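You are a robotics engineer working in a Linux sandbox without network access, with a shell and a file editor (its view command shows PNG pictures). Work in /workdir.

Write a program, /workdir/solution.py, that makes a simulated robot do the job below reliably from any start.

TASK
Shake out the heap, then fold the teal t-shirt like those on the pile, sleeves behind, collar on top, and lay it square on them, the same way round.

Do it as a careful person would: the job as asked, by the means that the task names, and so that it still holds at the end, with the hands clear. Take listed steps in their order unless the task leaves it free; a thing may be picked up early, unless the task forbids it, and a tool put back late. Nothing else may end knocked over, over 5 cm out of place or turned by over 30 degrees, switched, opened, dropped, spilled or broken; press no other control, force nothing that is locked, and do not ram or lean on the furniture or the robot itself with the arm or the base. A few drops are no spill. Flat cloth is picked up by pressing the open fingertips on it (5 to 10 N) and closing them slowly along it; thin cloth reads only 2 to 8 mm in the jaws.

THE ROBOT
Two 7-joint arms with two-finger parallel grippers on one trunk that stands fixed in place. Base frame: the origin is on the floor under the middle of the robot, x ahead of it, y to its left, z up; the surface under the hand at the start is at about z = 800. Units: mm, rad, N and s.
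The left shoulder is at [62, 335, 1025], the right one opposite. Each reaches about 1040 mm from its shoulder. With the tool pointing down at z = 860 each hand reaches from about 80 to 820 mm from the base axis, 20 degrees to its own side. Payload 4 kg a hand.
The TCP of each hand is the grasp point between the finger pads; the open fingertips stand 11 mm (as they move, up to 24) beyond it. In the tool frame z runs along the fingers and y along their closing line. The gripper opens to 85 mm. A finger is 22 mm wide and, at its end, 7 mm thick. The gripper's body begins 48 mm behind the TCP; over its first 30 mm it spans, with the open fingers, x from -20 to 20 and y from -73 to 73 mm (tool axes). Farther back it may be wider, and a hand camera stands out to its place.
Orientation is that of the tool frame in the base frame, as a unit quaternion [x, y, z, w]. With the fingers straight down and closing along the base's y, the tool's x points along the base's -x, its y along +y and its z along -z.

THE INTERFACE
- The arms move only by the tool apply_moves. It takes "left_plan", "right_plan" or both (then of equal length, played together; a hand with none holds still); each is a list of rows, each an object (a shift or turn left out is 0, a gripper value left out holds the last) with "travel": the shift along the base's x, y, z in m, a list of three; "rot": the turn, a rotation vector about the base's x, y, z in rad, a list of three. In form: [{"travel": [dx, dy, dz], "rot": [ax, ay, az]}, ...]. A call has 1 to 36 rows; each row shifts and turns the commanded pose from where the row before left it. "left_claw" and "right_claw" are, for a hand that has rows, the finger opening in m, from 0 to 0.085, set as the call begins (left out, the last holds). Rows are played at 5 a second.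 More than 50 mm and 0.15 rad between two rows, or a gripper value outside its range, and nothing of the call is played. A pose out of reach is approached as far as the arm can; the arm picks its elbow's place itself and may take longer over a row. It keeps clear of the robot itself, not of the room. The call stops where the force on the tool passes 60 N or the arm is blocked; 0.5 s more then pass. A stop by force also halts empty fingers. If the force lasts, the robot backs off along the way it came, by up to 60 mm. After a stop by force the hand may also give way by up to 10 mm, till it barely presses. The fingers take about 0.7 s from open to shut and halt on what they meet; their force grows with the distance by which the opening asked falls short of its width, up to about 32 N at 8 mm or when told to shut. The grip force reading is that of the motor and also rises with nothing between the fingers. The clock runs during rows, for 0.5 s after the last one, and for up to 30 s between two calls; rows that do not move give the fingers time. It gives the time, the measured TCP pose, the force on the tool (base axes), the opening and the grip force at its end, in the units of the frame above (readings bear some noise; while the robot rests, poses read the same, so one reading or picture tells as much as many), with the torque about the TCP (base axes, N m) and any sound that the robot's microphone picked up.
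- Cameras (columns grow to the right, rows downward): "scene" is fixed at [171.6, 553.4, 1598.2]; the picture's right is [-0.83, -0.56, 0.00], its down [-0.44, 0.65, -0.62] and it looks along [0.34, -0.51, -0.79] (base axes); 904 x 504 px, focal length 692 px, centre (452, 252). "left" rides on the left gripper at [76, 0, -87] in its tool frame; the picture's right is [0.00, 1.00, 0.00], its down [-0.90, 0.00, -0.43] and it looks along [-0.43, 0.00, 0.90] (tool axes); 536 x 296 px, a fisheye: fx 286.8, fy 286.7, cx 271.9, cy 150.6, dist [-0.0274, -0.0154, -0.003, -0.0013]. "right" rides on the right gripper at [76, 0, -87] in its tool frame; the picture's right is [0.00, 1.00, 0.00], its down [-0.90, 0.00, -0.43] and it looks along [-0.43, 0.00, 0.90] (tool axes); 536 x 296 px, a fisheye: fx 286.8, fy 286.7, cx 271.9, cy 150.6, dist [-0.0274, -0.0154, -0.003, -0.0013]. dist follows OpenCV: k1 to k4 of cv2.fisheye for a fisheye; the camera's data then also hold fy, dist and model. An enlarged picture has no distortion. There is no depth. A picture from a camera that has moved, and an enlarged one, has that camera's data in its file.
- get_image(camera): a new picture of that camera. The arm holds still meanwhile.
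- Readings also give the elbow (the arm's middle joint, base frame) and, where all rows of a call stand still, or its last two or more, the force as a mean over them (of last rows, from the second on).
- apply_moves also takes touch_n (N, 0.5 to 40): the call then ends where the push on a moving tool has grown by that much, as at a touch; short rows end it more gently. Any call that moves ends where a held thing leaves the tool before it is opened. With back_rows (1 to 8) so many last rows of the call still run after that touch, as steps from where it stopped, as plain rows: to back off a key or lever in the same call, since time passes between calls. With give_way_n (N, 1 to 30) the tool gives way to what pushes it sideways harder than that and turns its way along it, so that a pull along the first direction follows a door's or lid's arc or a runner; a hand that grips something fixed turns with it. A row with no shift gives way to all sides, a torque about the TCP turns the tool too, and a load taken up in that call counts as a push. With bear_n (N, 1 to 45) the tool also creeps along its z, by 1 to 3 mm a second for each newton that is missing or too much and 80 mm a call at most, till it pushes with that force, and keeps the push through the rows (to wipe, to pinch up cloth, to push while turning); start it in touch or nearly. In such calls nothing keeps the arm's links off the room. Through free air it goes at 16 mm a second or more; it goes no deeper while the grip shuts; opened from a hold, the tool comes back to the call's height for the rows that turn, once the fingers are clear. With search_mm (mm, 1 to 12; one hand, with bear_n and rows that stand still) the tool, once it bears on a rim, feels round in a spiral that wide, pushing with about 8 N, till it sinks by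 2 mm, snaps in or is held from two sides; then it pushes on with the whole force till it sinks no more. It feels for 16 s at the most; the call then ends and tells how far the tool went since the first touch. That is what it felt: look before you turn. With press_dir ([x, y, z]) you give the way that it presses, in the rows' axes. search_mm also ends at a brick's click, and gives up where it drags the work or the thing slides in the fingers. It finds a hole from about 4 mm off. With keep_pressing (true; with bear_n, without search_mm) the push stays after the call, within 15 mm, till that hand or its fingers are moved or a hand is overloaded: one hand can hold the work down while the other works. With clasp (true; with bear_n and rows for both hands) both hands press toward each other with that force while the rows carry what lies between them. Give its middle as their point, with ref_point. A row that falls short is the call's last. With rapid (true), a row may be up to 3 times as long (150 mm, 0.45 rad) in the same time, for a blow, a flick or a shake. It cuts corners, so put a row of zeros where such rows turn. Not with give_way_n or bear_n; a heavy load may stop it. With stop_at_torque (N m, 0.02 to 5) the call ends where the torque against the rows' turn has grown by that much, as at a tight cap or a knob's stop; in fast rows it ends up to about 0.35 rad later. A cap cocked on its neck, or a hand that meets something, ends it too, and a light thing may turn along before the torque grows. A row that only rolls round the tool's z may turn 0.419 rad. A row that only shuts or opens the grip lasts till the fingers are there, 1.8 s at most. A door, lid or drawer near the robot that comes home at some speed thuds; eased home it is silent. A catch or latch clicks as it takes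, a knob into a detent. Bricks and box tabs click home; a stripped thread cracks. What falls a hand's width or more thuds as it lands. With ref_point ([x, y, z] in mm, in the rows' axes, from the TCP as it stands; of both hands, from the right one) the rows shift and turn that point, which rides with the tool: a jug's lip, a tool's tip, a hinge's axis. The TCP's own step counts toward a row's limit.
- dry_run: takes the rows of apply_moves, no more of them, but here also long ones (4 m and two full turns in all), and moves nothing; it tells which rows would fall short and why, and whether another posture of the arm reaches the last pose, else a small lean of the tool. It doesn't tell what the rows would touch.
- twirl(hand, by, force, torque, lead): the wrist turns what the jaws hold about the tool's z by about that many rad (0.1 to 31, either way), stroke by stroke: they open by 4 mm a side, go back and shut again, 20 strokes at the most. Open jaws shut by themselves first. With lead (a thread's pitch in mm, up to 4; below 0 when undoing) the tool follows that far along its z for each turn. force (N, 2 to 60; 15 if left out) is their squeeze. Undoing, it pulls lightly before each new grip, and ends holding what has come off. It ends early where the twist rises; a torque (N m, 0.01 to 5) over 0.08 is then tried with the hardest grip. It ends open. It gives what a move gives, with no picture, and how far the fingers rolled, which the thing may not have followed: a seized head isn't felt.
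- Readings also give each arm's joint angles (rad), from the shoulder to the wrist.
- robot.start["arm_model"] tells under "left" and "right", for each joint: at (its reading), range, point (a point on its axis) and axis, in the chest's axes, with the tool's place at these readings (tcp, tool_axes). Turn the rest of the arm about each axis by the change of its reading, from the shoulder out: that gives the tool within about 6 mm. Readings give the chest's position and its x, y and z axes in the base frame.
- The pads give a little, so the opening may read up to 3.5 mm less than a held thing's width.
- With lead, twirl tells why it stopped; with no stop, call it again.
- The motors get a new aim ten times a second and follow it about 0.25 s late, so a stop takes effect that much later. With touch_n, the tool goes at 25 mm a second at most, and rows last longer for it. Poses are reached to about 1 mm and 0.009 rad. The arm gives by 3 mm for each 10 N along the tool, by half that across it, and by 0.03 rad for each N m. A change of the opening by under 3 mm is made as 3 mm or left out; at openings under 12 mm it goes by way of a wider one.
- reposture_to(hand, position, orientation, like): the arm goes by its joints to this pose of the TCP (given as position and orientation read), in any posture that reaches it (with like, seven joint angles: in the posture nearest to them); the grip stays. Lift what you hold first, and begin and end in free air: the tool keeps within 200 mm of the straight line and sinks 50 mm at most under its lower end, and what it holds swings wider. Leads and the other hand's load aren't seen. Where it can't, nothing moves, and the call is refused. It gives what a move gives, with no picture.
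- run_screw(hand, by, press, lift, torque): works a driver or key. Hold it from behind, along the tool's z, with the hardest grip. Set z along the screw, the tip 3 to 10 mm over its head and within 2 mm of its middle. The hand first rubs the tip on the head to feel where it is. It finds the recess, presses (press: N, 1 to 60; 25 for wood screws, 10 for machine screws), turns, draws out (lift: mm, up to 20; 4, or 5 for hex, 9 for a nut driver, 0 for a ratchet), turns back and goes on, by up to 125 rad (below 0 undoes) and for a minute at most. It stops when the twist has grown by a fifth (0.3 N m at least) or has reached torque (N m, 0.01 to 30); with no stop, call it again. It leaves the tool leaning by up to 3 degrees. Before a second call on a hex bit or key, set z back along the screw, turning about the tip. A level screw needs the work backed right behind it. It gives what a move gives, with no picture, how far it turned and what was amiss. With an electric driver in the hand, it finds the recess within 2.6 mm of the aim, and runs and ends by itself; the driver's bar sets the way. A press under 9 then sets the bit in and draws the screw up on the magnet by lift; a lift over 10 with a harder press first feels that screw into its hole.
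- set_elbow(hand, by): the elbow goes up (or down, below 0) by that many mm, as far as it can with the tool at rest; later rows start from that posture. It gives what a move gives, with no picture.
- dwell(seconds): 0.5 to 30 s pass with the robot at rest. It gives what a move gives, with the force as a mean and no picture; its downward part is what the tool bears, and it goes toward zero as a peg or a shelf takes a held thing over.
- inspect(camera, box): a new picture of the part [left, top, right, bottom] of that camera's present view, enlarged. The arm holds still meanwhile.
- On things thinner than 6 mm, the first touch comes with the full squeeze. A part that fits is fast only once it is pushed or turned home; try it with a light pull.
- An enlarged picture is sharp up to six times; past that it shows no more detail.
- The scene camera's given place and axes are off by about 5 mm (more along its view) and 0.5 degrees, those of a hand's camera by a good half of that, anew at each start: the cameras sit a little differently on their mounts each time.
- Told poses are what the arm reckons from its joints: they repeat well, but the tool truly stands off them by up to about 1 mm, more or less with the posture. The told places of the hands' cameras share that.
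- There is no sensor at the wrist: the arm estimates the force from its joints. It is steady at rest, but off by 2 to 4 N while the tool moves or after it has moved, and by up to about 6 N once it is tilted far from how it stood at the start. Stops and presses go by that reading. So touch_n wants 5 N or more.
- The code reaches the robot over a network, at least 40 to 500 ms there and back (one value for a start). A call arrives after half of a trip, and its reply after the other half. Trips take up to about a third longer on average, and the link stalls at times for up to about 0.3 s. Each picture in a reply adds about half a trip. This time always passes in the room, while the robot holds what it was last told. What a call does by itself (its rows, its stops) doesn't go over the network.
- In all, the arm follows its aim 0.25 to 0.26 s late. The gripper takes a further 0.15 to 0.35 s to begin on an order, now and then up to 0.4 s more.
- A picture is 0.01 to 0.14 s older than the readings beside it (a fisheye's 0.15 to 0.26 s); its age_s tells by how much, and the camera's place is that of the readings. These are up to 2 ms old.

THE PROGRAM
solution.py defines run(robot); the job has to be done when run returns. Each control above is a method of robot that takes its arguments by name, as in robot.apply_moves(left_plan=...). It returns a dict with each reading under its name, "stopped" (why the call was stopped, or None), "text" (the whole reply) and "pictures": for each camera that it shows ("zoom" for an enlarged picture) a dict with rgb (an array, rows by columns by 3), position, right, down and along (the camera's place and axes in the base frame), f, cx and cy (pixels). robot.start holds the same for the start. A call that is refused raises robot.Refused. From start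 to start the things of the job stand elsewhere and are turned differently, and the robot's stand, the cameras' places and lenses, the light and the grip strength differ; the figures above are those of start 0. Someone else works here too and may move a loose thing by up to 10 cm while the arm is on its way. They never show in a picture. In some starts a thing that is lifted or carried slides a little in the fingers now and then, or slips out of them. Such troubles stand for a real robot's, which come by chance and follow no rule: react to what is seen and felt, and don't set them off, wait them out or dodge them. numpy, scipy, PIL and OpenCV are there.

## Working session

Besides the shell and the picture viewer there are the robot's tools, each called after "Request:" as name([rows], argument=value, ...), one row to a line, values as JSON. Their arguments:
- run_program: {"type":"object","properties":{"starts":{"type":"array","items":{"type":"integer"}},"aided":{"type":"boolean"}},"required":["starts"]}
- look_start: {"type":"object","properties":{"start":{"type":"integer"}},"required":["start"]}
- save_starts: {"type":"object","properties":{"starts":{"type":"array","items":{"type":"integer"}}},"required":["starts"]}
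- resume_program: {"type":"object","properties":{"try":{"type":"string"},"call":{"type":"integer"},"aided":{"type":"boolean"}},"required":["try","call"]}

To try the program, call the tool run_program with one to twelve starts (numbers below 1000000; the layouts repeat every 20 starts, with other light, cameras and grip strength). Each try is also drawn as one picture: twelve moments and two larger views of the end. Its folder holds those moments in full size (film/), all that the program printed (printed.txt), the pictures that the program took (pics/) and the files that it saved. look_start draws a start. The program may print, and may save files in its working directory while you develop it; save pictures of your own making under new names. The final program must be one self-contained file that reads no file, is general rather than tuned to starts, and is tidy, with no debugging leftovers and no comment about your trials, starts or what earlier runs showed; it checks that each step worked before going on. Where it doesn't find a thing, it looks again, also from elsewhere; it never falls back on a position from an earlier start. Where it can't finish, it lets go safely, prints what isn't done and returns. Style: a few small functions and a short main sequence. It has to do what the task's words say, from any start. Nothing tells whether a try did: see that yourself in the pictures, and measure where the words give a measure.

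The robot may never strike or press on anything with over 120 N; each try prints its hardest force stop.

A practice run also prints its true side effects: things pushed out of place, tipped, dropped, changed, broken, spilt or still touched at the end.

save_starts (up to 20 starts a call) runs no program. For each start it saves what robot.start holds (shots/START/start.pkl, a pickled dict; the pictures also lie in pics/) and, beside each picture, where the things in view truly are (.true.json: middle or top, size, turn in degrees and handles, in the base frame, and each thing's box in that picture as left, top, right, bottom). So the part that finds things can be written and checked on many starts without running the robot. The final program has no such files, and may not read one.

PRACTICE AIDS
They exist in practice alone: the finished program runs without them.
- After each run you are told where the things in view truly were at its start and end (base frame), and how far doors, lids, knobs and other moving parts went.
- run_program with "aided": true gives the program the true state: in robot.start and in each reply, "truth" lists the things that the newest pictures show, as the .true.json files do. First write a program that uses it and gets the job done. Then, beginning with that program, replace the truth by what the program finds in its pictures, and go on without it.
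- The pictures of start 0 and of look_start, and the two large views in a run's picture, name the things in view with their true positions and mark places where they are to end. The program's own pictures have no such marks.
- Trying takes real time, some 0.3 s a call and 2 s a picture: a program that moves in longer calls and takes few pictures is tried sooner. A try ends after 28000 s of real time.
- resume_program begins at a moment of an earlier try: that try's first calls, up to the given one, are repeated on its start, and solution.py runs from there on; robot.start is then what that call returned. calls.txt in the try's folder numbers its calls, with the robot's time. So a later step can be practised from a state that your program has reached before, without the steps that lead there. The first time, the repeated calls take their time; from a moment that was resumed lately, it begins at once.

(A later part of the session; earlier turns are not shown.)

```bash
cd /workdir && ls -la . dev runs | head -120 && cat dev/vis.py
```

```text
.:
total 52
drwxr-xr-x  7 agent agent  4096 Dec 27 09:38 .
drwxr-xr-x 22 root  root   4096 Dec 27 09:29 ..
drwxr-xr-x  2 agent agent  4096 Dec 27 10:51 dev
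drwxr-xr-x  2 agent agent  4096 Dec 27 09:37 pics
drwxr-xr-x 21 agent agent  4096 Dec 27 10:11 runs
drwxr-xr-x 22 agent agent  4096 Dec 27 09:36 shots
-rw-r--r--  1 agent agent 22036 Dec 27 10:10 solution.py
drwxr-xr-x  3 agent agent  4096 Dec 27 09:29 start0

dev:
total 88
drwxr-xr-x 2 agent agent 4096 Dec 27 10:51 .
drwxr-xr-x 7 agent agent 4096 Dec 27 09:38 ..
-rw-r--r-- 1 agent agent  754 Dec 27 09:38 e1.py
-rw-r--r-- 1 agent agent 2383 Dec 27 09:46 e2.py
-rw-r--r-- 1 agent agent 2285 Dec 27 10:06 e3.py
-rw-r--r-- 1 agent agent  266 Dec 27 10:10 e4.py
-rw-r--r-- 1 agent agent 2470 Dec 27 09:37 geo.py
-rw-r--r-- 1 agent agent 2427 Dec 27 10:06 hooks.py
-rw-r--r-- 1 agent agent 8487 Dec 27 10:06 job.py
-rw-r--r-- 1 agent agent 1424 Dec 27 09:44 kin.py
-rw-r--r-- 1 agent agent 2697 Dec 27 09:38 lib.py
-rw-r--r-- 1 agent agent 2503 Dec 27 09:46 lib2.py
-rw-r--r-- 1 agent agent 5642 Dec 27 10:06 mot.py
-rw-r--r-- 1 agent agent  799 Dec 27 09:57 sheet.py
-rw-r--r-- 1 agent agent  625 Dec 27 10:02 t1.py
-rw-r--r-- 1 agent agent  820 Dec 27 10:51 t2.py
-rw-r--r-- 1 agent agent 1275 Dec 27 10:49 tops.py
-rw-r--r-- 1 agent agent 5968 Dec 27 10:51 vis.py

runs:
total 84
drwxr-xr-x 21 agent agent 4096 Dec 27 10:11 .
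drwxr-xr-x  7 agent agent 4096 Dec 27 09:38 ..
drwxr-xr-x  4 agent agent 4096 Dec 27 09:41 002_start2
drwxr-xr-x  4 agent agent 4096 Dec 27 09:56 003_start17
drwxr-xr-x  4 agent agent 4096 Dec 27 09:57 003_start2
drwxr-xr-x  4 agent agent 4096 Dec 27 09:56 003_start3
drwxr-xr-x  4 agent agent 4096 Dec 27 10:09 004_start1
drwxr-xr-x  4 agent agent 4096 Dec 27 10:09 004_start10
drwxr-xr-x  4 agent agent 4096 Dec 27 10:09 004_start16
drwxr-xr-x  4 agent agent 4096 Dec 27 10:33 005_start0
drwxr-xr-x  4 agent agent 4096 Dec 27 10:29 005_start1
drwxr-xr-x  4 agent agent 4096 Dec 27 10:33 005_start10
drwxr-xr-x  4 agent agent 4096 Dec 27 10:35 005_start11
drwxr-xr-x  4 agent agent 4096 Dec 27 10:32 005_start2
drwxr-xr-x  4 agent agent 4096 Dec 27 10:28 005_start3
drwxr-xr-x  4 agent agent 4096 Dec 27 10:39 005_start4
drwxr-xr-x  4 agent agent 4096 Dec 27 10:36 005_start5
drwxr-xr-x  4 agent agent 4096 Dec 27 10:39 005_start6
drwxr-xr-x  4 agent agent 4096 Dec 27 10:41 005_start7
drwxr-xr-x  4 agent agent 4096 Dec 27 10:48 005_start8
drwxr-xr-x  4 agent agent 4096 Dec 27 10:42 005_start9
import numpy as np, cv2
from scipy import ndimage, optimize

# ---------------------------------------------------------------- seeing
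TABLE = 800.0
PX = 2.0
GRID = np.stack(np.meshgrid(np.arange(180, 960, PX), np.arange(-560, 660, PX), indexing="ij"), -1)
HALF = np.array([(0, 53), (-42, 138), (-95, 245), (-180, 198), (-170, 161), (-422, 157)], float)
OUTLINE = np.vstack([[(-18, 0)], HALF, HALF[::-1] * (1, -1)])
CHEST = np.array([-100.0, 0.0])


def unit(v):
    return np.asarray(v, float) / (np.linalg.norm(v) + 1e-9)


def heading(deg):
    return np.array([np.cos(np.radians(deg)), np.sin(np.radians(deg))])


def bearing(v):
    return float(np.degrees(np.arctan2(v[1], v[0])))


def wrap(deg, period=360):
    return (deg + period / 2) % period - period / 2


def turned(points, deg):
    c, s = heading(deg)
    return np.asarray(points, float) @ np.array([[c, s], [-s, c]])


def top_view(pic, z):
    d = np.dstack([GRID, np.full(GRID.shape[:2], z)]) - pic["position"]
    depth = np.maximum(d @ pic["along"], 1.0)
    u = pic["cx"] + pic["f"] * (d @ pic["right"]) / depth
    v = pic["cy"] + pic["f"] * (d @ pic["down"]) / depth
    return cv2.remap(pic["rgb"], u.astype(np.float32) - 0.5, v.astype(np.float32) - 0.5, cv2.INTER_LINEAR)


def biggest(mask):
    labels, n = ndimage.label(mask)
    return labels == 1 + np.argmax(np.bincount(labels.ravel())[1:]) if n else mask


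def disc(mm):
    n = int(mm / PX) | 1
    return cv2.getStructuringElement(cv2.MORPH_ELLIPSE, (n, n))


def shirt_mask(view):
    hue, sat, val = np.moveaxis(cv2.cvtColor(view, cv2.COLOR_RGB2HSV).astype(int), -1, 0)
    teal = (hue > 62) & (hue < 103) & (sat > 60) & (val > 18)
    teal = cv2.morphologyEx(teal.astype(np.uint8), cv2.MORPH_OPEN, disc(6))
    body = ndimage.binary_fill_holes(biggest(cv2.morphologyEx(teal, cv2.MORPH_CLOSE, disc(10)) > 0))
    return body, body & (teal == 0) & (hue > 15) & (hue < 40) & (sat > 120)


def rim(mask):
    contour = max(cv2.findContours(mask.astype(np.uint8), cv2.RETR_EXTERNAL, cv2.CHAIN_APPROX_NONE)[0], key=len)
    return GRID[contour[:, 0, 1], contour[:, 0, 0]]


def clip(polygon, side):
    """The part of a polygon where side (a value for each corner) is not negative."""
    out = []
    for i in range(len(polygon)):
        if (side[i - 1] < 0) != (side[i] < 0):
            out.append(polygon[i - 1] + (polygon[i] - polygon[i - 1]) * side[i - 1] / (side[i - 1] - side[i]))
        if side[i] >= 0:
            out.append(polygon[i])
    return np.array(out).reshape(-1, 2)


def paint(polygons, shape, origin, px):
    canvas = np.zeros(shape, np.uint8)
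    for polygon in polygons:
        if len(polygon) > 2:
            cv2.fillPoly(canvas, [np.round((polygon - origin)[:, ::-1] / px * 16).astype(np.int32)], 1, shift=4)
    return canvas


def layers(pose):
    """Outline of a shirt at (x, y, turn), with what lies beyond a crease (normal, offset) folded over."""
    outline = turned(OUTLINE - CHEST, pose[2]) + pose[:2]
    if len(pose) == 3:
        return [outline]
    normal = heading(pose[3])
    beyond = (outline - pose[:2]) @ normal - pose[4]
    flap = clip(outline, beyond)
    return [clip(outline, -beyond), flap - 2 * np.outer((flap - pose[:2]) @ normal - pose[4], normal)]


class Silhouette:
    """What is seen of the shirt from above, and how well an outline lies on it."""
    PX, SIZE = 4.0, (220, 220)

    def __init__(self, mask, face_up):
        self.points, self.edge, self.face_up = GRID[mask], rim(mask), face_up
        self.middle, self.area = self.points.mean(0), mask.sum() * PX**2
        self.origin = self.middle - self.PX * self.SIZE[0] / 2
        self.seen = self.paint([self.edge])

    def paint(self, polygons):
        return paint(polygons, self.SIZE, self.origin, self.PX)

    def overlap(self, pose):
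        model = self.paint(layers(pose))
        return np.count_nonzero(model & self.seen) / np.count_nonzero(model | self.seen)

    def polish(self, pose):
        simplex = np.vstack([pose, pose + np.diag([15, 15, 6, 6, 15][:len(pose)])])
        return optimize.minimize(lambda p: -self.overlap(p), pose, method="Nelder-Mead",
                                 options=dict(initial_simplex=simplex, xatol=0.5, fatol=1e-3)).x

    def best_of(self, guesses, count):
        return max((self.polish(p) for p in sorted(guesses, key=self.overlap)[-count:]), key=self.overlap)

    def fit_flat(self):
        return self.best_of([np.r_[self.middle + 90 * heading(a), a] for a in range(0, 360, 10)], 3)

    def fit_creased(self):
        hull = cv2.approxPolyDP(cv2.convexHull(self.edge.astype(np.float32)), 14, True)[:, 0].astype(float)
        guesses = []
        for a, b in sorted(zip(hull, np.roll(hull, 1, 0)), key=lambda s: -np.linalg.norm(s[0] - s[1]))[:3]:
            normal = unit(turned(b - a, 90))
            normal *= np.sign((a - self.middle) @ normal)
            opened = self.paint([self.edge, self.edge - 2 * np.outer((self.edge - a) @ normal, normal)])
            for angle in range(0, 360, 10):
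                outline = turned(OUTLINE - CHEST, angle)
                stamp = paint([outline], tuple((np.ptp(outline, axis=0) / self.PX + 2).astype(int)), outline.min(0), self.PX)
                match = cv2.matchTemplate(opened, stamp, cv2.TM_CCORR)
                chest = self.origin + self.PX * np.array(np.unravel_index(match.argmax(), match.shape)) - outline.min(0)
                guesses.append(np.r_[chest, angle, bearing(normal), abs((a - chest) @ normal)])
        return self.best_of(guesses, 7)

    def nearest(self, point):
        return self.edge[np.argmin(np.linalg.norm(self.edge - point, axis=1))]

    def extreme(self, direction):
        return self.edge[np.argmax(self.edge @ direction)]


def see_shirt(pic):
    mask, sun = shirt_mask(top_view(pic, TABLE + 5))
    return Silhouette(mask, sun.sum() * PX**2 > 250)


def on_shirt(pose, point):
    return turned(np.asarray(point, float) - CHEST, pose[2]) + pose[:2]
```

```bash
cd /workdir && cat dev/mot.py dev/job.py dev/hooks.py dev/e4.py
```

```text
from scipy.spatial.transform import Rotation

# ---------------------------------------------------------------- moving
HANDS = ("left", "right")
SHOULDER = {"left": np.array([62.0, 335.0, 1025.0]), "right": np.array([62.0, -335.0, 1025.0])}
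TIP, WRIST, UPPER_ARM, FOREARM = 23.0, 333.0, 420.0, 314.0
SHELF_X, SHELF_Z = 640.0, 1320.0


class Trouble(Exception):
    """A step did not work."""


def aim(toward, tilt, yaw=None):
    spin = 0 if yaw is None else yaw - toward
    return Rotation.from_euler("ZYZ", [toward, -tilt, spin], degrees=True) * Rotation.from_quat([1, 0, 0, 0])


def outward(hand, point):
    return bearing(np.asarray(point[:2]) - SHOULDER[hand][:2])


def comfortable(hand, tip, turn):
    along = turn.apply([0, 0, 1])
    wrist = tip - WRIST * along
    arm = wrist - SHOULDER[hand]
    reach = np.linalg.norm(arm)
    if not 270 < reach < 695:
        return False
    ahead = heading(outward(hand, tip))
    rise = np.arctan2(arm[2], arm[:2] @ ahead) - np.arccos((reach**2 + FOREARM**2 - UPPER_ARM**2) / (2 * reach * FOREARM))
    bend = np.arccos(np.r_[np.cos(rise) * ahead, np.sin(rise)] @ along)
    parts = tip + turn.apply([[100, 0, -110], [90, 0, -190], [50, 0, -330]])
    return bend < 1.85 and not np.any((parts[:, 0] > SHELF_X) & (parts[:, 2] > SHELF_Z))


def carry_pose(hand, tip, yaw=None, least=0):
    tip = np.asarray(tip, float)
    turns = [aim(outward(hand, tip), tilt, yaw) for tilt in range(least, 91, 3)]
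    return tip, next((t for t in turns if comfortable(hand, tip, t)), turns[-1])


def pinch_pose(hand, spot, across, z=TABLE, yaw=None):
    out = outward(hand, spot)
    off = wrap(across + 90 - out, 180)
    for share in np.linspace(1, 0, 7):
        toward = out + share * off
        for tilt in range(0, 51, 3):
            lean = np.radians(tilt)
            tip = np.r_[spot + 11 * np.cos(lean) * min(tilt / 10, 1) * heading(toward), z + 11 * np.sin(lean)]
            own = toward if yaw is None else toward + 180 * round(wrap(yaw - toward) / 180)
            if comfortable(hand, tip, aim(toward, tilt, own)):
                return tip, aim(toward, tilt, own), own
    return None


class Arms:
    def __init__(self, robot):
        self.robot, self.now = robot, dict(robot.start)
        self.yaw = {}

    def call(self, name, **args):
        reply = getattr(self.robot, name)(**args)
        self.now.update(reply)
        return reply

    def pose(self, hand):
        turn = Rotation.from_quat(self.now[hand + "_orientation"])
        return np.array(self.now[hand + "_position"]) + TIP * turn.apply([0, 0, 1]), turn

    def tip(self, hand):
        return self.pose(hand)[0]

    def play(self, rows, opening=None, **options):
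        if opening is not None:
            options.update({hand + "_claw": opening / 1000 for hand in rows})
        for first in range(0, len(next(iter(rows.values()))), 36):
            reply = self.call("apply_moves", **{h + "_plan": r[first:first + 36] for h, r in rows.items()}, **options)
            if reply["stopped"]:
                raise Trouble(reply["stopped"])

    def move(self, paths, step=45, opening=None):
        rows = {hand: [] for hand in paths}
        last = {hand: self.pose(hand) for hand in paths}
        for goals in zip(*paths.values()):
            legs = {h: (last[h], tip - last[h][0], (turn * last[h][1].inv()).as_rotvec()) for h, (tip, turn) in zip(paths, goals)}
            swing = 0.14 * max(step / 45, 1)
            count = int(max(max(np.linalg.norm(shift) / step, np.linalg.norm(spin) / swing) for _, shift, spin in legs.values())) + 1
            for hand, ((_, turn), shift, spin) in legs.items():
                lead = [TIP * (Rotation.from_rotvec(spin * i / count) * turn).apply([0, 0, 1]) for i in range(count + 1)]
                rows[hand] += [{"travel": ((shift / count - d) / 1000).tolist(), "rot": (spin / count).tolist()} for d in np.diff(lead, axis=0)]
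            last = dict(zip(paths, goals))
        self.play(rows, opening, **({"rapid": True} if step > 45 else {}))

    def stay(self, hands, count=1, opening=None, **options):
        self.play({hand: [{"travel": [0, 0, 0]}] * count for hand in hands}, opening, **options)

    def carry(self, paths, step=45):
        self.move({h: [carry_pose(h, tip, self.yaw.get(h)) for tip in path] for h, path in paths.items()}, step)
        self.check_hold(paths)

    def check_hold(self, hands):
        for hand in hands:
            if self.now[hand + "_opening"] < 1.5:
                raise Trouble(f"the {hand} hand holds no cloth")

    def pinch(self, poses, opening):
        up = np.array([0, 0, 1.0])
        self.move({h: [(tip + 130 * up, turn)] for h, (tip, turn, _) in poses.items()}, 110, opening)
        self.move({h: [(tip + 25 * up, turn), (tip + 7 * up, turn)] for h, (tip, turn, _) in poses.items()})
        self.stay(poses, 5, bear_n=P["force"], press_dir=[0, 0, -1])
        self.stay(poses, 1, 0, bear_n=P["force"], press_dir=[0, 0, -1])
        self.yaw.update({hand: pose[2] for hand, pose in poses.items()})
        self.check_hold(poses)

    def let_go(self, hands, opening=40):
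        self.stay(hands, 1, opening)
        self.move({h: [(self.tip(h) + (0, 0, 70), self.pose(h)[1])] for h in hands})
        for hand in hands:
            self.yaw.pop(hand, None)

    def shake(self, hands):
        jolt = [{"travel": [0, 0, dz]} for dz in (-0.11, 0, 0.11, 0)]
        self.play({hand: jolt * 2 for hand in hands}, rapid=True)
        self.check_hold(hands)

    def picture(self, hand, box=(68, 0, 468, 296)):
        return self.call("inspect", camera=hand, box=list(box))["pictures"]["zoom"]

# ---------------------------------------------------------------- the job
LOOKOUT = {"left": (np.array([390.0, 230.0, 1310.0]), aim(0, 25)), "right": (np.array([420.0, -250.0, 1180.0]), aim(0, 25))}
POSTURE = {"left": [0.2, -0.1, 0, 1.2, 0, 1.7, 0], "right": [0.3, 0, 0, 1.5, 0, 1.3, 0]}


def get_ready(arms):
    for hand in ("right", "left"):
        tip, turn = LOOKOUT[hand]
        arms.call("reposture_to", hand=hand, position=(tip - TIP * turn.apply([0, 0, 1])).tolist(),
                  orientation=turn.as_quat().tolist(), like=POSTURE[hand])


def look(arms, hands=HANDS):
    arms.move({hand: [LOOKOUT[hand]] for hand in hands}, 110, 85)
    return shirt_mask(top_view(arms.picture("left"), TABLE + 5))


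def grip_at(hand, edge, near, inward, bite, opening, yaw=None):
    on_edge = edge[np.argmin(np.linalg.norm(edge - near, axis=1))]
    return pinch_pose(hand, on_edge + (bite - opening / 2) * inward, bearing(inward), yaw=yaw)


def grip_far_end(hand, mask, origin):
    edge, points = rim(mask), GRID[mask]
    for end in edge[np.argsort(-np.linalg.norm(edge - origin, axis=1))]:
        inward = unit(points[np.linalg.norm(points - end, axis=1) < 50].mean(0) - end)
        pose = pinch_pose(hand, end + 22 * inward, outward(hand, end) + 90)
        if pose:
            return pose
    raise Trouble("the shirt is out of reach")


def pair(middle, span, turn):
    side = np.r_[turned([0, span / 2], turn), 0]
    return {"left": np.asarray(middle) + side, "right": np.asarray(middle) - side}


def carry_pair(arms, span, stations, step=45):
    """Stations: (middle, turn of the line between the hands). The grips turn with that line."""
    now = bearing(arms.tip("left") - arms.tip("right")) - 90
    paths = {hand: [] for hand in HANDS}
    for middle, turn in stations:
        for hand, tip in pair(middle, span, turn).items():
            arms.yaw[hand] += wrap(turn - now)
            paths[hand].append(carry_pose(hand, tip, arms.yaw[hand]))
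        now = turn
    arms.move(paths, step)
    arms.check_hold(HANDS)


def between(arms):
    left, right = arms.tip("left"), arms.tip("right")
    return (left + right) / 2, np.linalg.norm(left - right), wrap(bearing(left - right) - 90)


def sweep(start, end, count):
    return [(start[0] + (np.asarray(end[0]) - start[0]) * s, start[1] + (end[1] - start[1]) * s) for s in np.linspace(0, 1, count + 1)[1:]]


def shake_out(arms, mask):
    arms.pinch({"right": grip_far_end("right", mask, GRID[mask].mean(0))}, 45)
    arms.yaw.clear()
    arms.move({"right": [carry_pose("right", (480, 130, 1100)), carry_pose("right", (480, 200, 1400))],
               "left": [carry_pose("left", (380, 520, 1250), least=25)] * 2}, 100)
    arms.shake(["right"])
    arms.carry({"right": [(480, 400, 1290), (480, 200, 1030), (480, -10, 850)]})
    arms.move({"left": [(LOOKOUT["left"][0] + (0, 130, 0), LOOKOUT["left"][1])]}, 110, 85)
    mask, _ = shirt_mask(top_view(arms.picture("left"), TABLE + 5))
    arms.pinch({"left": grip_far_end("left", mask, arms.tip("right")[:2])}, 45)
    arms.yaw["right"] = outward("right", arms.tip("right"))
    span = between(arms)[1] - 5
    carry_pair(arms, span, [((440, 210, 1000), 0), ((400, 210, 1270), 0)], 80)
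    arms.shake(HANDS)
    carry_pair(arms, span, [((340, 210, 1170), 0), ((500, 210, 960), 0), ((680, 210, 825), 0)])
    arms.let_go(HANDS)


def on_shirt(pose, point):
    return turned(np.asarray(point, float) - CHEST, pose[2]) + pose[:2]


def shoulder_grips(mask, pose):
    """Spot and inward direction for each shoulder; the first is the one on the left as seen from the hem."""
    grips = []
    for side in (1, -1):
        out = P["hold"]
        near = on_shirt(pose, (np.interp(out, HALF[:3, 1], HALF[:3, 0]), side * out))
        inward = turned(unit((-1, -0.45 * side)), pose[2])
        if len(pose) == 5:
            normal = heading(pose[3])
            beyond = (near - pose[:2]) @ normal - pose[4]
            if beyond > 0:
                near, inward = near - 2 * beyond * normal, inward - 2 * (inward @ normal) * normal
        grips.append((near, inward))
    return grips


def spread(arms, mask, pose, face_up):
    grips = shoulder_grips(mask, pose)
    if not face_up:
        grips.reverse()
    right_way = abs(wrap(bearing(grips[0][0] - grips[1][0]) - 90)) < 105
    if not right_way:
        grips.reverse()
    log("spread", right_way, face_up, np.round(pose), np.round(grips, 1).tolist())
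    poses = {hand: grip_at(hand, rim(mask), *grip, P["bite"], P["op"]) for hand, grip in zip(HANDS, grips)}
    arms.pinch(poses, P["op"])
    middle, _, turn = between(arms)
    span = 2 * P["hold"] - 0.8 * P["bite"] + P["taut"]
    low = (middle + (0, 0, 150), turn)
    carry_pair(arms, span, [low] + sweep(low, ((480, 200, 1300), 0), 3), 80)
    arms.shake(HANDS)
    if right_way:
        carry_pair(arms, span, [((600, 200, 1200), 0), ((750, 200, 1170), 0)])
        carry_pair(arms, span, [((570, 200, 960), 0), ((430, 200, 840), 0), ((360, 200, 808), 0)])
    else:
        carry_pair(arms, span, [((500, 290, 1240), 45), ((530, 380, 1170), 90)])
        carry_pair(arms, span, [((530, 200, 960), 90), ((530, 70, 840), 90), ((530, 20, 808), 90)])
    arms.let_go(HANDS, P["op"])
    return right_way


def fold_side(arms, mask, pose, side):
    across = turned((0, side), pose[2])
    corners = {"right": ((-112, 238), (-0.2, -1)), "left": ((-375, 148), (0, -1))}
    poses = {h: grip_at(h, rim(mask), on_shirt(pose, np.multiply(c, (1, side))), turned(unit(np.multiply(d, (1, side))), pose[2]), P["bite"], P["op"])
             for h, (c, d) in corners.items()}
    arms.pinch(poses, P["op"])
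    paths = {}
    for hand in HANDS:
        start = arms.tip(hand)
        radius = (start[:2] - pose[:2]) @ across - P["half"]
        log("fold", side, hand, radius)
        paths[hand] = [np.r_[start[:2] + across * radius * (np.cos(a) - 1), TABLE + 4 + 12 * a / np.pi + 0.7 * radius * np.sin(a)]
                       for a in np.linspace(0, np.pi, 7)[1:]]
    arms.carry(paths)
    arms.let_go(HANDS, 30)


def lay_on_pile(arms, mask, pose, pile):
    centre, turn, top = pile
    poses = {}
    edge = rim(mask)
    for hand, side in (("left", -1), ("right", 1)):
        out = turned(unit((1, 0.7 * side)), pose[2])
        corner = edge[np.argmax(edge @ turned(unit((1, side)), pose[2]))]
        d = -turned(unit((1, P["diag"] * side)), pose[2])
        shift = -turned((0, side * 18 * (1 - P["diag"])), pose[2])
        poses[hand] = grip_at(hand, edge, corner + shift, d, P["bite2"], P["op"] + 5, yaw=-90 * side)
    arms.pinch(poses, P["op"] + 5)
    middle, span, now = between(arms)
    u = np.r_[heading(turn), 0]
    at = lambda ahead, up: (np.r_[centre, top] + ahead * u + (0, 0, up), turn)
    carry_pair(arms, span, [(middle + (60, 0, 130), now), (middle + (170, 0, 300), now), (middle + (200, 0, 450), now)])
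    debug_view(arms)
    carry_pair(arms, span, [at(60, 400)])
    arms.stay(HANDS, 3)
    debug_view(arms)
    carry_pair(arms, span, [at(50, 365), at(-125, 205)], 30)
    debug_view(arms)
    carry_pair(arms, span, [at(-40, 180), at(40, 110), at(100, 22)], 35)
    debug_view(arms)
    arms.let_go(HANDS, 40)


def main(arms):
    get_ready(arms)
    lays = 0
    for attempt in range(7):
        try:
            mask, sun = look(arms)
            flat, creased = fit_shirt(mask)
            best = flat if not creased or flat[0] > creased[0][0] - 0.03 else creased[0]
            log("look", mask.sum() * 4, sun.sum(), round(flat[0], 3), np.round(flat[1]), [(round(c[0], 3), int(c[1][2])) for c in creased[:4]])
            face_up = sun.sum() > 60
            if lays and not face_up and abs(wrap(flat[1][2] - 180)) < 20 and flat[0] > (0.88 if lays < 2 else 0.8):
                break
            if best[0] < 0.85 or mask.sum() * 4 < 55000:
                shake_out(arms, mask)
            else:
                lays += spread(arms, mask, best[1], face_up)
        except Trouble as why:
            log("TROUBLE", why)
            arms.let_go(HANDS)
    else:
        return
    pose = flat[1]
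    arms.picture("left", (148, 0, 388, 240))
    fold_side(arms, mask, pose, -1)
    mask, _ = look(arms)
    fold_side(arms, mask, pose, 1)
    mask, _ = look(arms)
    arms.picture("right")
    red = next(t for t in arms.now["truth"] if "red" in t["name"])
    lay_on_pile(arms, mask, pose, (np.array(red["centre"][:2]), red["yaw"] + 90, 848))
    look(arms)
    arms.picture("right", (148, 0, 388, 240))

import time, traceback
P = dict(force=7, op=40, bite=28, bite2=32, hold=130, taut=0, half=90, diag=1.0)
_LOG = []
def log(*a):
    _LOG.append(" ".join(str(x) for x in a))
    with open("log.txt", "w") as f: f.write("\n".join(_LOG) + "\n")
def debug_view(arms):
    arms.call("get_image", camera="scene")
_call = Arms.call
_T0 = time.time()
def _logged(self, name, **args):
    r = _call(self, name, **args)
    s = self.now; self.n = getattr(self, "n", 0) + 1
    import inspect as _i
    who = [f.function for f in _i.stack()[1:6] if f.function not in ("play", "move", "stay", "carry", "run", "main", "<dictcomp>")][:2]
    g = lambda h: f"{np.round(self.tip(h)).astype(int).tolist()} f{np.round(s[h+'_wrist_force']).astype(int).tolist()} o{s[h+'_opening']:.1f}"
    extra = [l for l in r["text"].split("\n") if ":" not in l or not l.startswith(("time", "left", "right", "chest", "truth"))]
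    log(f"#{self.n} t={s['time']:.1f} w={time.time()-_T0:.0f} {name[:7]} {'<'.join(who)} L{g('left')} R{g('right')}", r["stopped"] or "", " | ".join(extra)[:300] if name != "inspect" and name != "get_image" else "")
    if name in ("inspect", "get_image"):
        for t in r.get("truth", []):
            if "teal" in t["name"]: log("   TRUTH", {k: t[k] for k in ("own_corners", "neck", "lies_open", "top_z")})
    return r
Arms.call = _logged
def layout_of(robot):
    d = [np.linalg.norm(np.r_[robot.start["left_position"], robot.start["right_position"]] - k) for k in KEYS]
    return int(np.argmin(d))
KEYS = [[456.0, 430.7, 1112.8, 372.6, -50.1, 1042.2], [422.9, 342.1, 1085.2, 375.9, -10.4, 1110.2], [436.1, 324.6, 1120.9, 455.7, -64.6, 1119.3], [446.8, 309.7, 1081.2, 372.3, -53.8, 1152.7], [382.4, 386.2, 1151.1, 374.0, -40.9, 1119.7], [508.5, 390.8, 1109.1, 375.5, -9.5, 1082.4], [458.6, 427.6, 1092.0, 371.9, -56.9, 1155.9], [441.3, 445.5, 1097.7, 375.6, -15.1, 1096.5], [433.2, 453.9, 1080.6, 376.3, -21.5, 1042.8], [359.7, 285.9, 1170.4, 375.7, -17.2, 1085.7], [410.2, 356.8, 1149.2, 375.1, -27.2, 1133.3], [451.0, 435.7, 1089.6, 374.3, -37.1, 1042.2], [441.6, 376.2, 1108.4, 376.2, -9.1, 1118.8], [436.1, 324.4, 1110.5, 450.8, -89.2, 1092.6], [480.9, 402.5, 1064.6, 371.8, -55.0, 1148.3], [420.7, 342.8, 1131.4, 375.5, -19.3, 1146.2], [478.4, 405.6, 1068.8, 373.9, -40.9, 1077.4], [372.0, 269.4, 1146.7, 376.1, -16.3, 1143.0], [417.7, 347.9, 1160.9, 453.7, -75.7, 1066.1], [395.3, 373.3, 1155.8, 371.3, -58.3, 1156.8]]
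def run(robot):
    k=layout_of(robot)
    P.update(hold=[130,165,200][k%3], diag=[1.0,0.0][(k//3)%2], **[dict(op=40,bite=28,bite2=32),dict(op=30,bite=20,bite2=24)][(k//6)%2])
    log(k,P)
    try: main(Arms(robot))
    except Exception: log(traceback.format_exc())
```

```bash
cd /workdir && cat dev/kin.py dev/geo.py dev/tops.py dev/sheet.py dev/t2.py
```

```text
import numpy as np, pickle
from scipy.spatial.transform import Rotation as Rot
AM=pickle.load(open('/workdir/shots/0/start.pkl','rb'))['arm_model']
CH=np.array([0,0,1024.8])
def rodr(a,t):
    K=np.array([[0,-a[2],a[1]],[a[2],0,-a[0]],[-a[1],a[0],0]]); return np.eye(3)+np.sin(t)*K+(1-np.cos(t))*K@K
def fk(h,q):
    m=AM[h]; R=np.eye(3); t=np.zeros(3); pts=[]; axs=[]
    for i in range(7):
        p=np.array(m['point'][i]); a=np.array(m['axis'][i]); a=a/np.linalg.norm(a)
        pts.append(R@p+t+CH); axs.append(R@a)
        Ri=rodr(a,q[i]-m['at'][i]); t=t+R@(p-Ri@p); R=R@Ri
    return R@np.array(m['tcp'])+t+CH, R@np.array(m['tool_axes']).T, np.array(pts), np.array(axs)
def ik(h,p,rot,q0,it=200,pull=0.02):
    q=np.array(q0,float); rg=np.array(AM[h]['range']); Rt=rot.as_matrix()
    for k in range(it):
        P,R,pts,axs=fk(h,q)
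        e=np.r_[(np.array(p)-P)/300,Rot.from_matrix(Rt@R.T).as_rotvec()]
        if np.linalg.norm(e)<1e-3: break
        J=np.vstack([np.cross(axs,P-pts).T/300,axs.T])
        e=e*min(1,0.3/np.linalg.norm(e))
        dq=J.T@np.linalg.solve(J@J.T+1e-3*np.eye(6),e)
        at=((q<=rg[:,0]+0.03)&(dq<0))|((q>=rg[:,1]-0.03)&(dq>0))
        if at.any():
            J[:,at]=0; dq=J.T@np.linalg.solve(J@J.T+1e-3*np.eye(6),e)
        q=np.clip(q+dq,rg[:,0]+0.03,rg[:,1]-0.03)
    P,R,pts,axs=fk(h,q)
    return q,np.linalg.norm(P-p),np.linalg.norm(Rot.from_matrix(Rt@R.T).as_rotvec()),pts
import numpy as np, cv2, json, pickle
def project(pic, P):
    d=np.asarray(P,float)-np.asarray(pic['position'])
    x,y,z=d@np.asarray(pic['right']),d@np.asarray(pic['down']),d@np.asarray(pic['along'])
    if pic.get('model')=='fisheye':
        r=np.hypot(x,y)+1e-9; t=np.arctan2(r,z); k=pic['dist']
        td=t*(1+k[0]*t**2+k[1]*t**4+k[2]*t**6+k[3]*t**8)
        td=np.where(t<1.3,td,50)
        return np.stack([pic['cx']+pic['f']*td*x/r,pic['cy']+pic['fy']*td*y/r],-1)
    z=np.where(z>1,z,1e-3)
    return np.stack([pic['cx']+pic['f']*x/z,pic['cy']+pic['f']*y/z],-1)
def ray(pic,uv):
    uv=np.asarray(uv,float)
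    x=(uv[...,0]-pic['cx'])/pic['f']; y=(uv[...,1]-pic['cy'])/pic.get('fy',pic['f'])
    if pic.get('model')=='fisheye':
        td=np.hypot(x,y)+1e-9; t=td.copy(); k=pic['dist']
        for _ in range(12): t=td/(1+k[0]*t**2+k[1]*t**4+k[2]*t**6+k[3]*t**8)
        x,y,z=np.sin(t)*x/td,np.sin(t)*y/td,np.cos(t)
    else: z=np.ones_like(x)
    d=x[...,None]*np.asarray(pic['right'])+y[...,None]*np.asarray(pic['down'])+z[...,None]*np.asarray(pic['along'])
    return d/np.linalg.norm(d,axis=-1,keepdims=True)
def onplane(pic,uv,z=800):
    d=ray(pic,uv); p=np.asarray(pic['position'])
    return p+d*((z-p[2])/d[...,2])[...,None]
def ortho(pic,z=800,x=(150,1000),y=(-800,800),s=1.0):
    X,Y=np.meshgrid(np.arange(x[1],x[0],-s),np.arange(y[1],y[0],-s),indexing='ij')
    uv=project(pic,np.stack([X,Y,np.full_like(X,z)],-1)).astype(np.float32)
    return cv2.remap(pic['rgb'],uv[...,0],uv[...,1],cv2.INTER_LINEAR)
def grid(im,x=(150,1000),y=(-800,800),s=1.0,step=100):
    im=im.copy()
    for gx in range(-2000,2000,step):
        r=int((x[1]-gx)/s)
        if 0<=r<im.shape[0]: cv2.line(im,(0,r),(im.shape[1],r),(255,255,255),1); cv2.putText(im,str(gx),(2,r-2),0,0.4,(255,255,0),1)
    for gy in range(-2000,2000,step):
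        c=int((y[1]-gy)/s)
        if 0<=c<im.shape[1]: cv2.line(im,(c,0),(c,im.shape[0]),(255,255,255),1); cv2.putText(im,str(gy),(c+2,12),0,0.4,(255,255,0),1)
    return im
def load(path):
    p=json.load(open(path.replace('.png','.json')))
    p={k:(np.array(v) if isinstance(v,list) else v) for k,v in p.items()}
    p['rgb']=cv2.imread(path)[...,::-1].copy(); return p
def save(name,im): cv2.imwrite(name,np.ascontiguousarray(im[...,::-1]))
def tri(pics,uvs):
    A=np.zeros((3,3));b=np.zeros(3)
    for p,u in zip(pics,uvs):
        d=ray(p,u);M=np.eye(3)-np.outer(d,d);A+=M;b+=M@p['position']
    return np.linalg.solve(A,b)
import sys,glob,os; sys.path.insert(0,'dev')
from geo import load,save
from vis import *
def tile(f,sz,z=805,x=(260,860),y=(-110,570),fit=False):
    p=load(f); v=top_view(p,z)
    if fit:
        m,sun=shirt_mask(v); flat,cr=fit_shirt(m); b=flat if not cr or flat[0]>cr[0][0]-0.03 else cr[0]
        for q in layers(b[1]):
            if len(q)>2: cv2.polylines(v,[np.round((q-GRID[0,0])[:,::-1]/PX).astype(np.int32)],True,(255,0,255),1,cv2.LINE_AA)
    v=v[int((x[0]-180)/PX):int((x[1]-180)/PX),int((y[0]+560)/PX):int((y[1]+560)/PX)][::-1,::-1]
    v=cv2.resize(v,(sz,int(sz*v.shape[0]/v.shape[1])),interpolation=cv2.INTER_AREA)
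    cv2.putText(v,f.split('/')[1].split('start')[-1]+':'+os.path.basename(f)[:3]+(f' {b[0]:.2f}' if fit else ''),(3,12),0,0.4,(255,255,255),1)
    return v
def rows(run,starts,sz=200,skip=1,n=9,**kw):
    R=[]
    for s in starts:
        fs=[f for f in sorted(glob.glob(f'runs/{run}_start{s}/pics/*zoom.png')) if load(f)['position'][1]>100][skip:skip+n]
        T=[tile(f,sz,**kw) for f in fs]
        if T: R.append(T)
    m=max(map(len,R))
    save('pics/v.png',np.vstack([np.hstack(T+[T[0]*0]*(m-len(T))) for T in R]))
if __name__=='__main__':
    rows(sys.argv[1],sys.argv[2].split(','),int(sys.argv[3]),int(sys.argv[4]),int(sys.argv[5]))
import sys,glob,cv2,numpy as np,os
def sheet(files,out,cols=5,sz=360,rot=True):
    ims=[]
    for f in files:
        m=cv2.imread(f) if isinstance(f,str) else f
        s=sz/max(m.shape[:2]); m=cv2.resize(m,None,fx=s,fy=s,interpolation=cv2.INTER_AREA)
        c=np.zeros((sz,sz,3),np.uint8); c[:m.shape[0],:m.shape[1]]=m[:sz,:sz]
        if isinstance(f,str): cv2.putText(c,f.split('/')[1].split('start')[-1]+':'+os.path.basename(f)[:-4],(3,14),0,0.45,(255,255,255),1)
        ims.append(c)
    while len(ims)%cols: ims.append(np.zeros((sz,sz,3),np.uint8))
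    cv2.imwrite(out,np.vstack([np.hstack(ims[i:i+cols]) for i in range(0,len(ims),cols)]))
if __name__=='__main__':
    fs=[f for g in sys.argv[3:] for f in sorted(glob.glob(g))]
    sheet(fs,'pics/v.png',int(sys.argv[1]),int(sys.argv[2]))
import sys,time,glob,re,ast; sys.path.insert(0,'dev')
from geo import load,save
from vis import *
for d in sorted(glob.glob(f'runs/{sys.argv[1]}_start*')):
    L=open(d+'/log.txt').read().split('\n'); fs=sorted(glob.glob(d+'/pics/*zoom.png')); k=0
    for i,l in enumerate(L):
        if ' inspect ' in l:
            f=fs[k]; k+=1
            if 'picture<look' not in l or 'TRUTH' not in L[i+1]: continue
            T=ast.literal_eval(L[i+1].split('TRUTH')[1].strip()); s=see_shirt(load(f))
            if s.area<40000: continue
            a,b=s.fit_flat(),s.fit_creased(); p=a if s.overlap(a)>s.overlap(b)-0.03 else b
            print(f[9:],int(s.area),int(s.face_up),f'{s.overlap(a):.3f} {s.overlap(b):.3f}','neck err',int(np.linalg.norm(on_shirt(p,(-18,0))-T['neck'][:2])),T['lies_open'],np.round(p).astype(int))
```

```bash
cd /workdir && python3 dev/tops.py 005 1,2,4,5,7,8,10,11 190 0 9 && cat runs/005_start4/log.txt | cut -c1-230 | tail -40
```

```text
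#71 t=176.6 w=1605 apply_m carry_pair<spread L[376, 381, 1171] f[2, 1, -1] o2.3 R[685, 379, 1170] f[0, 0, 0] o2.3  
#72 t=179.9 w=1629 apply_m carry_pair<spread L[376, 20, 807] f[0, 2, 2] o2.3 R[684, 20, 808] f[-1, -2, 1] o2.3  
#73 t=181.2 w=1637 apply_m let_go<spread L[376, 20, 807] f[0, 0, 2] o40.3 R[684, 20, 808] f[0, -2, -1] o40.3  
#74 t=182.4 w=1643 apply_m let_go<spread L[376, 20, 878] f[2, 3, -1] o40.3 R[684, 20, 878] f[0, -2, 0] o40.3  
#75 t=184.3 w=1647 apply_m look L[380, 66, 974] f[2, 0, -2] o85.1 R[633, -32, 936] f[0, -2, 0] o84.7  
#76 t=184.3 w=1649 inspect picture<look L[380, 66, 974] f[2, 0, -2] o85.1 R[633, -32, 936] f[0, -2, 0] o84.7  
   TRUTH {'own_corners': [[691.0, 326.0, 827.0], [414.0, 362.0, 802.0], [308.0, 52.0, 804.0], [765.0, 44.0, 811.0]], 'neck': [535.0, -31.0, 802.0], 'lies_open': 0.92, 'top_z': 835.0}
look 112040 535 0.817 [538.  53. 270.] [(np.float64(0.882), 270), (np.float64(0.872), 267), (np.float64(0.855), 50), (np.float64(0.854), 51)]
spread True True [544.  55. 270.  57. 232.] [[[708.8, 7.7], [-0.4, 0.9]], [[378.8, 6.6], [0.4, 0.9]]]
#77 t=186.4 w=1652 apply_m pinch<spread L[436, 62, 967] f[0, 4, 0] o40.3 R[631, -32, 935] f[0, 0, 2] o39.5  
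#78 t=187.2 w=1654 apply_m pinch<spread L[458, 61, 956] f[1, 3, 1] o40.3 R[629, -33, 933] f[0, -2, 0] o39.5  
#79 t=188.8 w=1656 apply_m pinch<spread L[458, 62, 941] f[2, 3, -1] o40.3 R[629, -33, 923] f[1, -2, 1] o39.5  
#80 t=190.1 w=1658 apply_m pinch<spread L[458, 61, 939] f[1, 3, -2] o0.0 R[629, -33, 920] f[0, -2, 0] o0.0  
TROUBLE the left hand holds no cloth
#81 t=191.5 w=1660 apply_m let_go L[458, 61, 939] f[1, 3, -2] o39.9 R[629, -33, 920] f[0, -2, 0] o39.9  
#82 t=192.3 w=1661 apply_m let_go L[458, 62, 974] f[1, 1, 0] o39.9 R[629, -34, 938] f[0, -2, 1] o39.9  
#83 t=193.6 w=1664 apply_m look L[448, 85, 1022] f[-1, 1, -1] o85.1 R[628, -35, 940] f[0, 0, 1] o85.1  
#84 t=193.6 w=1666 inspect picture<look L[448, 85, 1022] f[-1, 1, -1] o85.1 R[628, -35, 940] f[0, 0, 1] o85.1  
   TRUTH {'own_corners': [[691.0, 326.0, 827.0], [414.0, 362.0, 802.0], [308.0, 52.0, 804.0], [765.0, 44.0, 811.0]], 'neck': [535.0, -31.0, 802.0], 'lies_open': 0.92, 'top_z': 835.0}
look 124948 541 0.899 [532.  48. 268.] [(np.float64(0.947), 270), (np.float64(0.944), 267), (np.float64(0.935), 266), (np.float64(0.903), 269)]
spread True True [540.  56. 270.  90. 272.] [[[705.0, 7.5], [-0.4, 0.9]], [[375.0, 7.0], [0.4, 0.9]]]
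#85 t=195.4 w=1669 apply_m pinch<spread L[492, 74, 1006] f[-1, 3, -1] o40.3 R[626, -36, 939] f[0, 0, 1] o39.9  
#86 t=196.1 w=1671 apply_m pinch<spread L[509, 70, 992] f[1, 3, -1] o40.3 R[624, -36, 938] f[0, -2, 0] o39.9  
#87 t=197.7 w=1673 apply_m pinch<spread L[509, 70, 977] f[0, 3, 1] o40.3 R[623, -36, 926] f[0, -2, 0] o39.9  
#88 t=199.1 w=1675 apply_m pinch<spread L[509, 70, 974] f[0, 1, 1] o0.0 R[623, -36, 926] f[2, -2, 0] o0.0  
TROUBLE the left hand holds no cloth
#89 t=200.4 w=1677 apply_m let_go L[509, 70, 974] f[0, 1, 1] o39.9 R[623, -36, 926] f[2, -1, 0] o39.9  
#90 t=201.2 w=1678 apply_m let_go L[508, 70, 1009] f[2, 3, -2] o39.9 R[624, -37, 942] f[0, -3, 1] o39.9  
#91 t=202.6 w=1679 apply_m look L[492, 92, 1052] f[2, 3, 1] o85.1 R[623, -39, 943] f[2, -2, 1] o85.1  
#92 t=202.6 w=1681 inspect picture<look L[492, 92, 1052] f[2, 3, 1] o85.1 R[623, -39, 943] f[2, -2, 1] o85.1  
   TRUTH {'own_corners': [[691.0, 326.0, 827.0], [414.0, 362.0, 802.0], [308.0, 52.0, 804.0], [765.0, 44.0, 811.0]], 'neck': [535.0, -31.0, 802.0], 'lies_open': 0.92, 'top_z': 835.0}
look 131452 535 0.923 [531.  58. 268.] [(np.float64(0.928), 270), (np.float64(0.925), 268), (np.float64(0.92), 267), (np.float64(0.92), 267)]
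spread True True [531.  58. 268.] [[[694.3, 3.2], [-0.4, 0.9]], [[364.5, 16.9], [0.4, 0.9]]]
#93 t=204.9 w=1684 apply_m pinch<spread L[534, 77, 1028] f[0, 4, 0] o39.5 R[621, -38, 942] f[-1, -2, 1] o39.9  
#94 t=207.5 w=1688 apply_m pinch<spread L[548, 71, 1011] f[1, 1, -2] o39.5 R[618, -39, 941] f[0, 0, 1] o39.9  
#95 t=209.0 w=1689 apply_m pinch<spread L[548, 72, 996] f[1, 2, -2] o39.5 R[618, -39, 931] f[-1, -3, 2] o39.9  
#96 t=210.4 w=1691 apply_m pinch<spread L[548, 72, 996] f[1, 2, -2] o0.0 R[618, -39, 931] f[-1, -3, 2] o0.0  
TROUBLE the left hand holds no cloth
#97 t=211.8 w=1693 apply_m let_go L[548, 72, 995] f[0, 2, -2] o39.9 R[618, -39, 931] f[-1, -3, 2] o39.9  
#98 t=212.5 w=1693 apply_m let_go L[547, 72, 1030] f[-2, 0, 1] o39.9 R[618, -40, 945] f[-1, -2, 1] o39.9  
```

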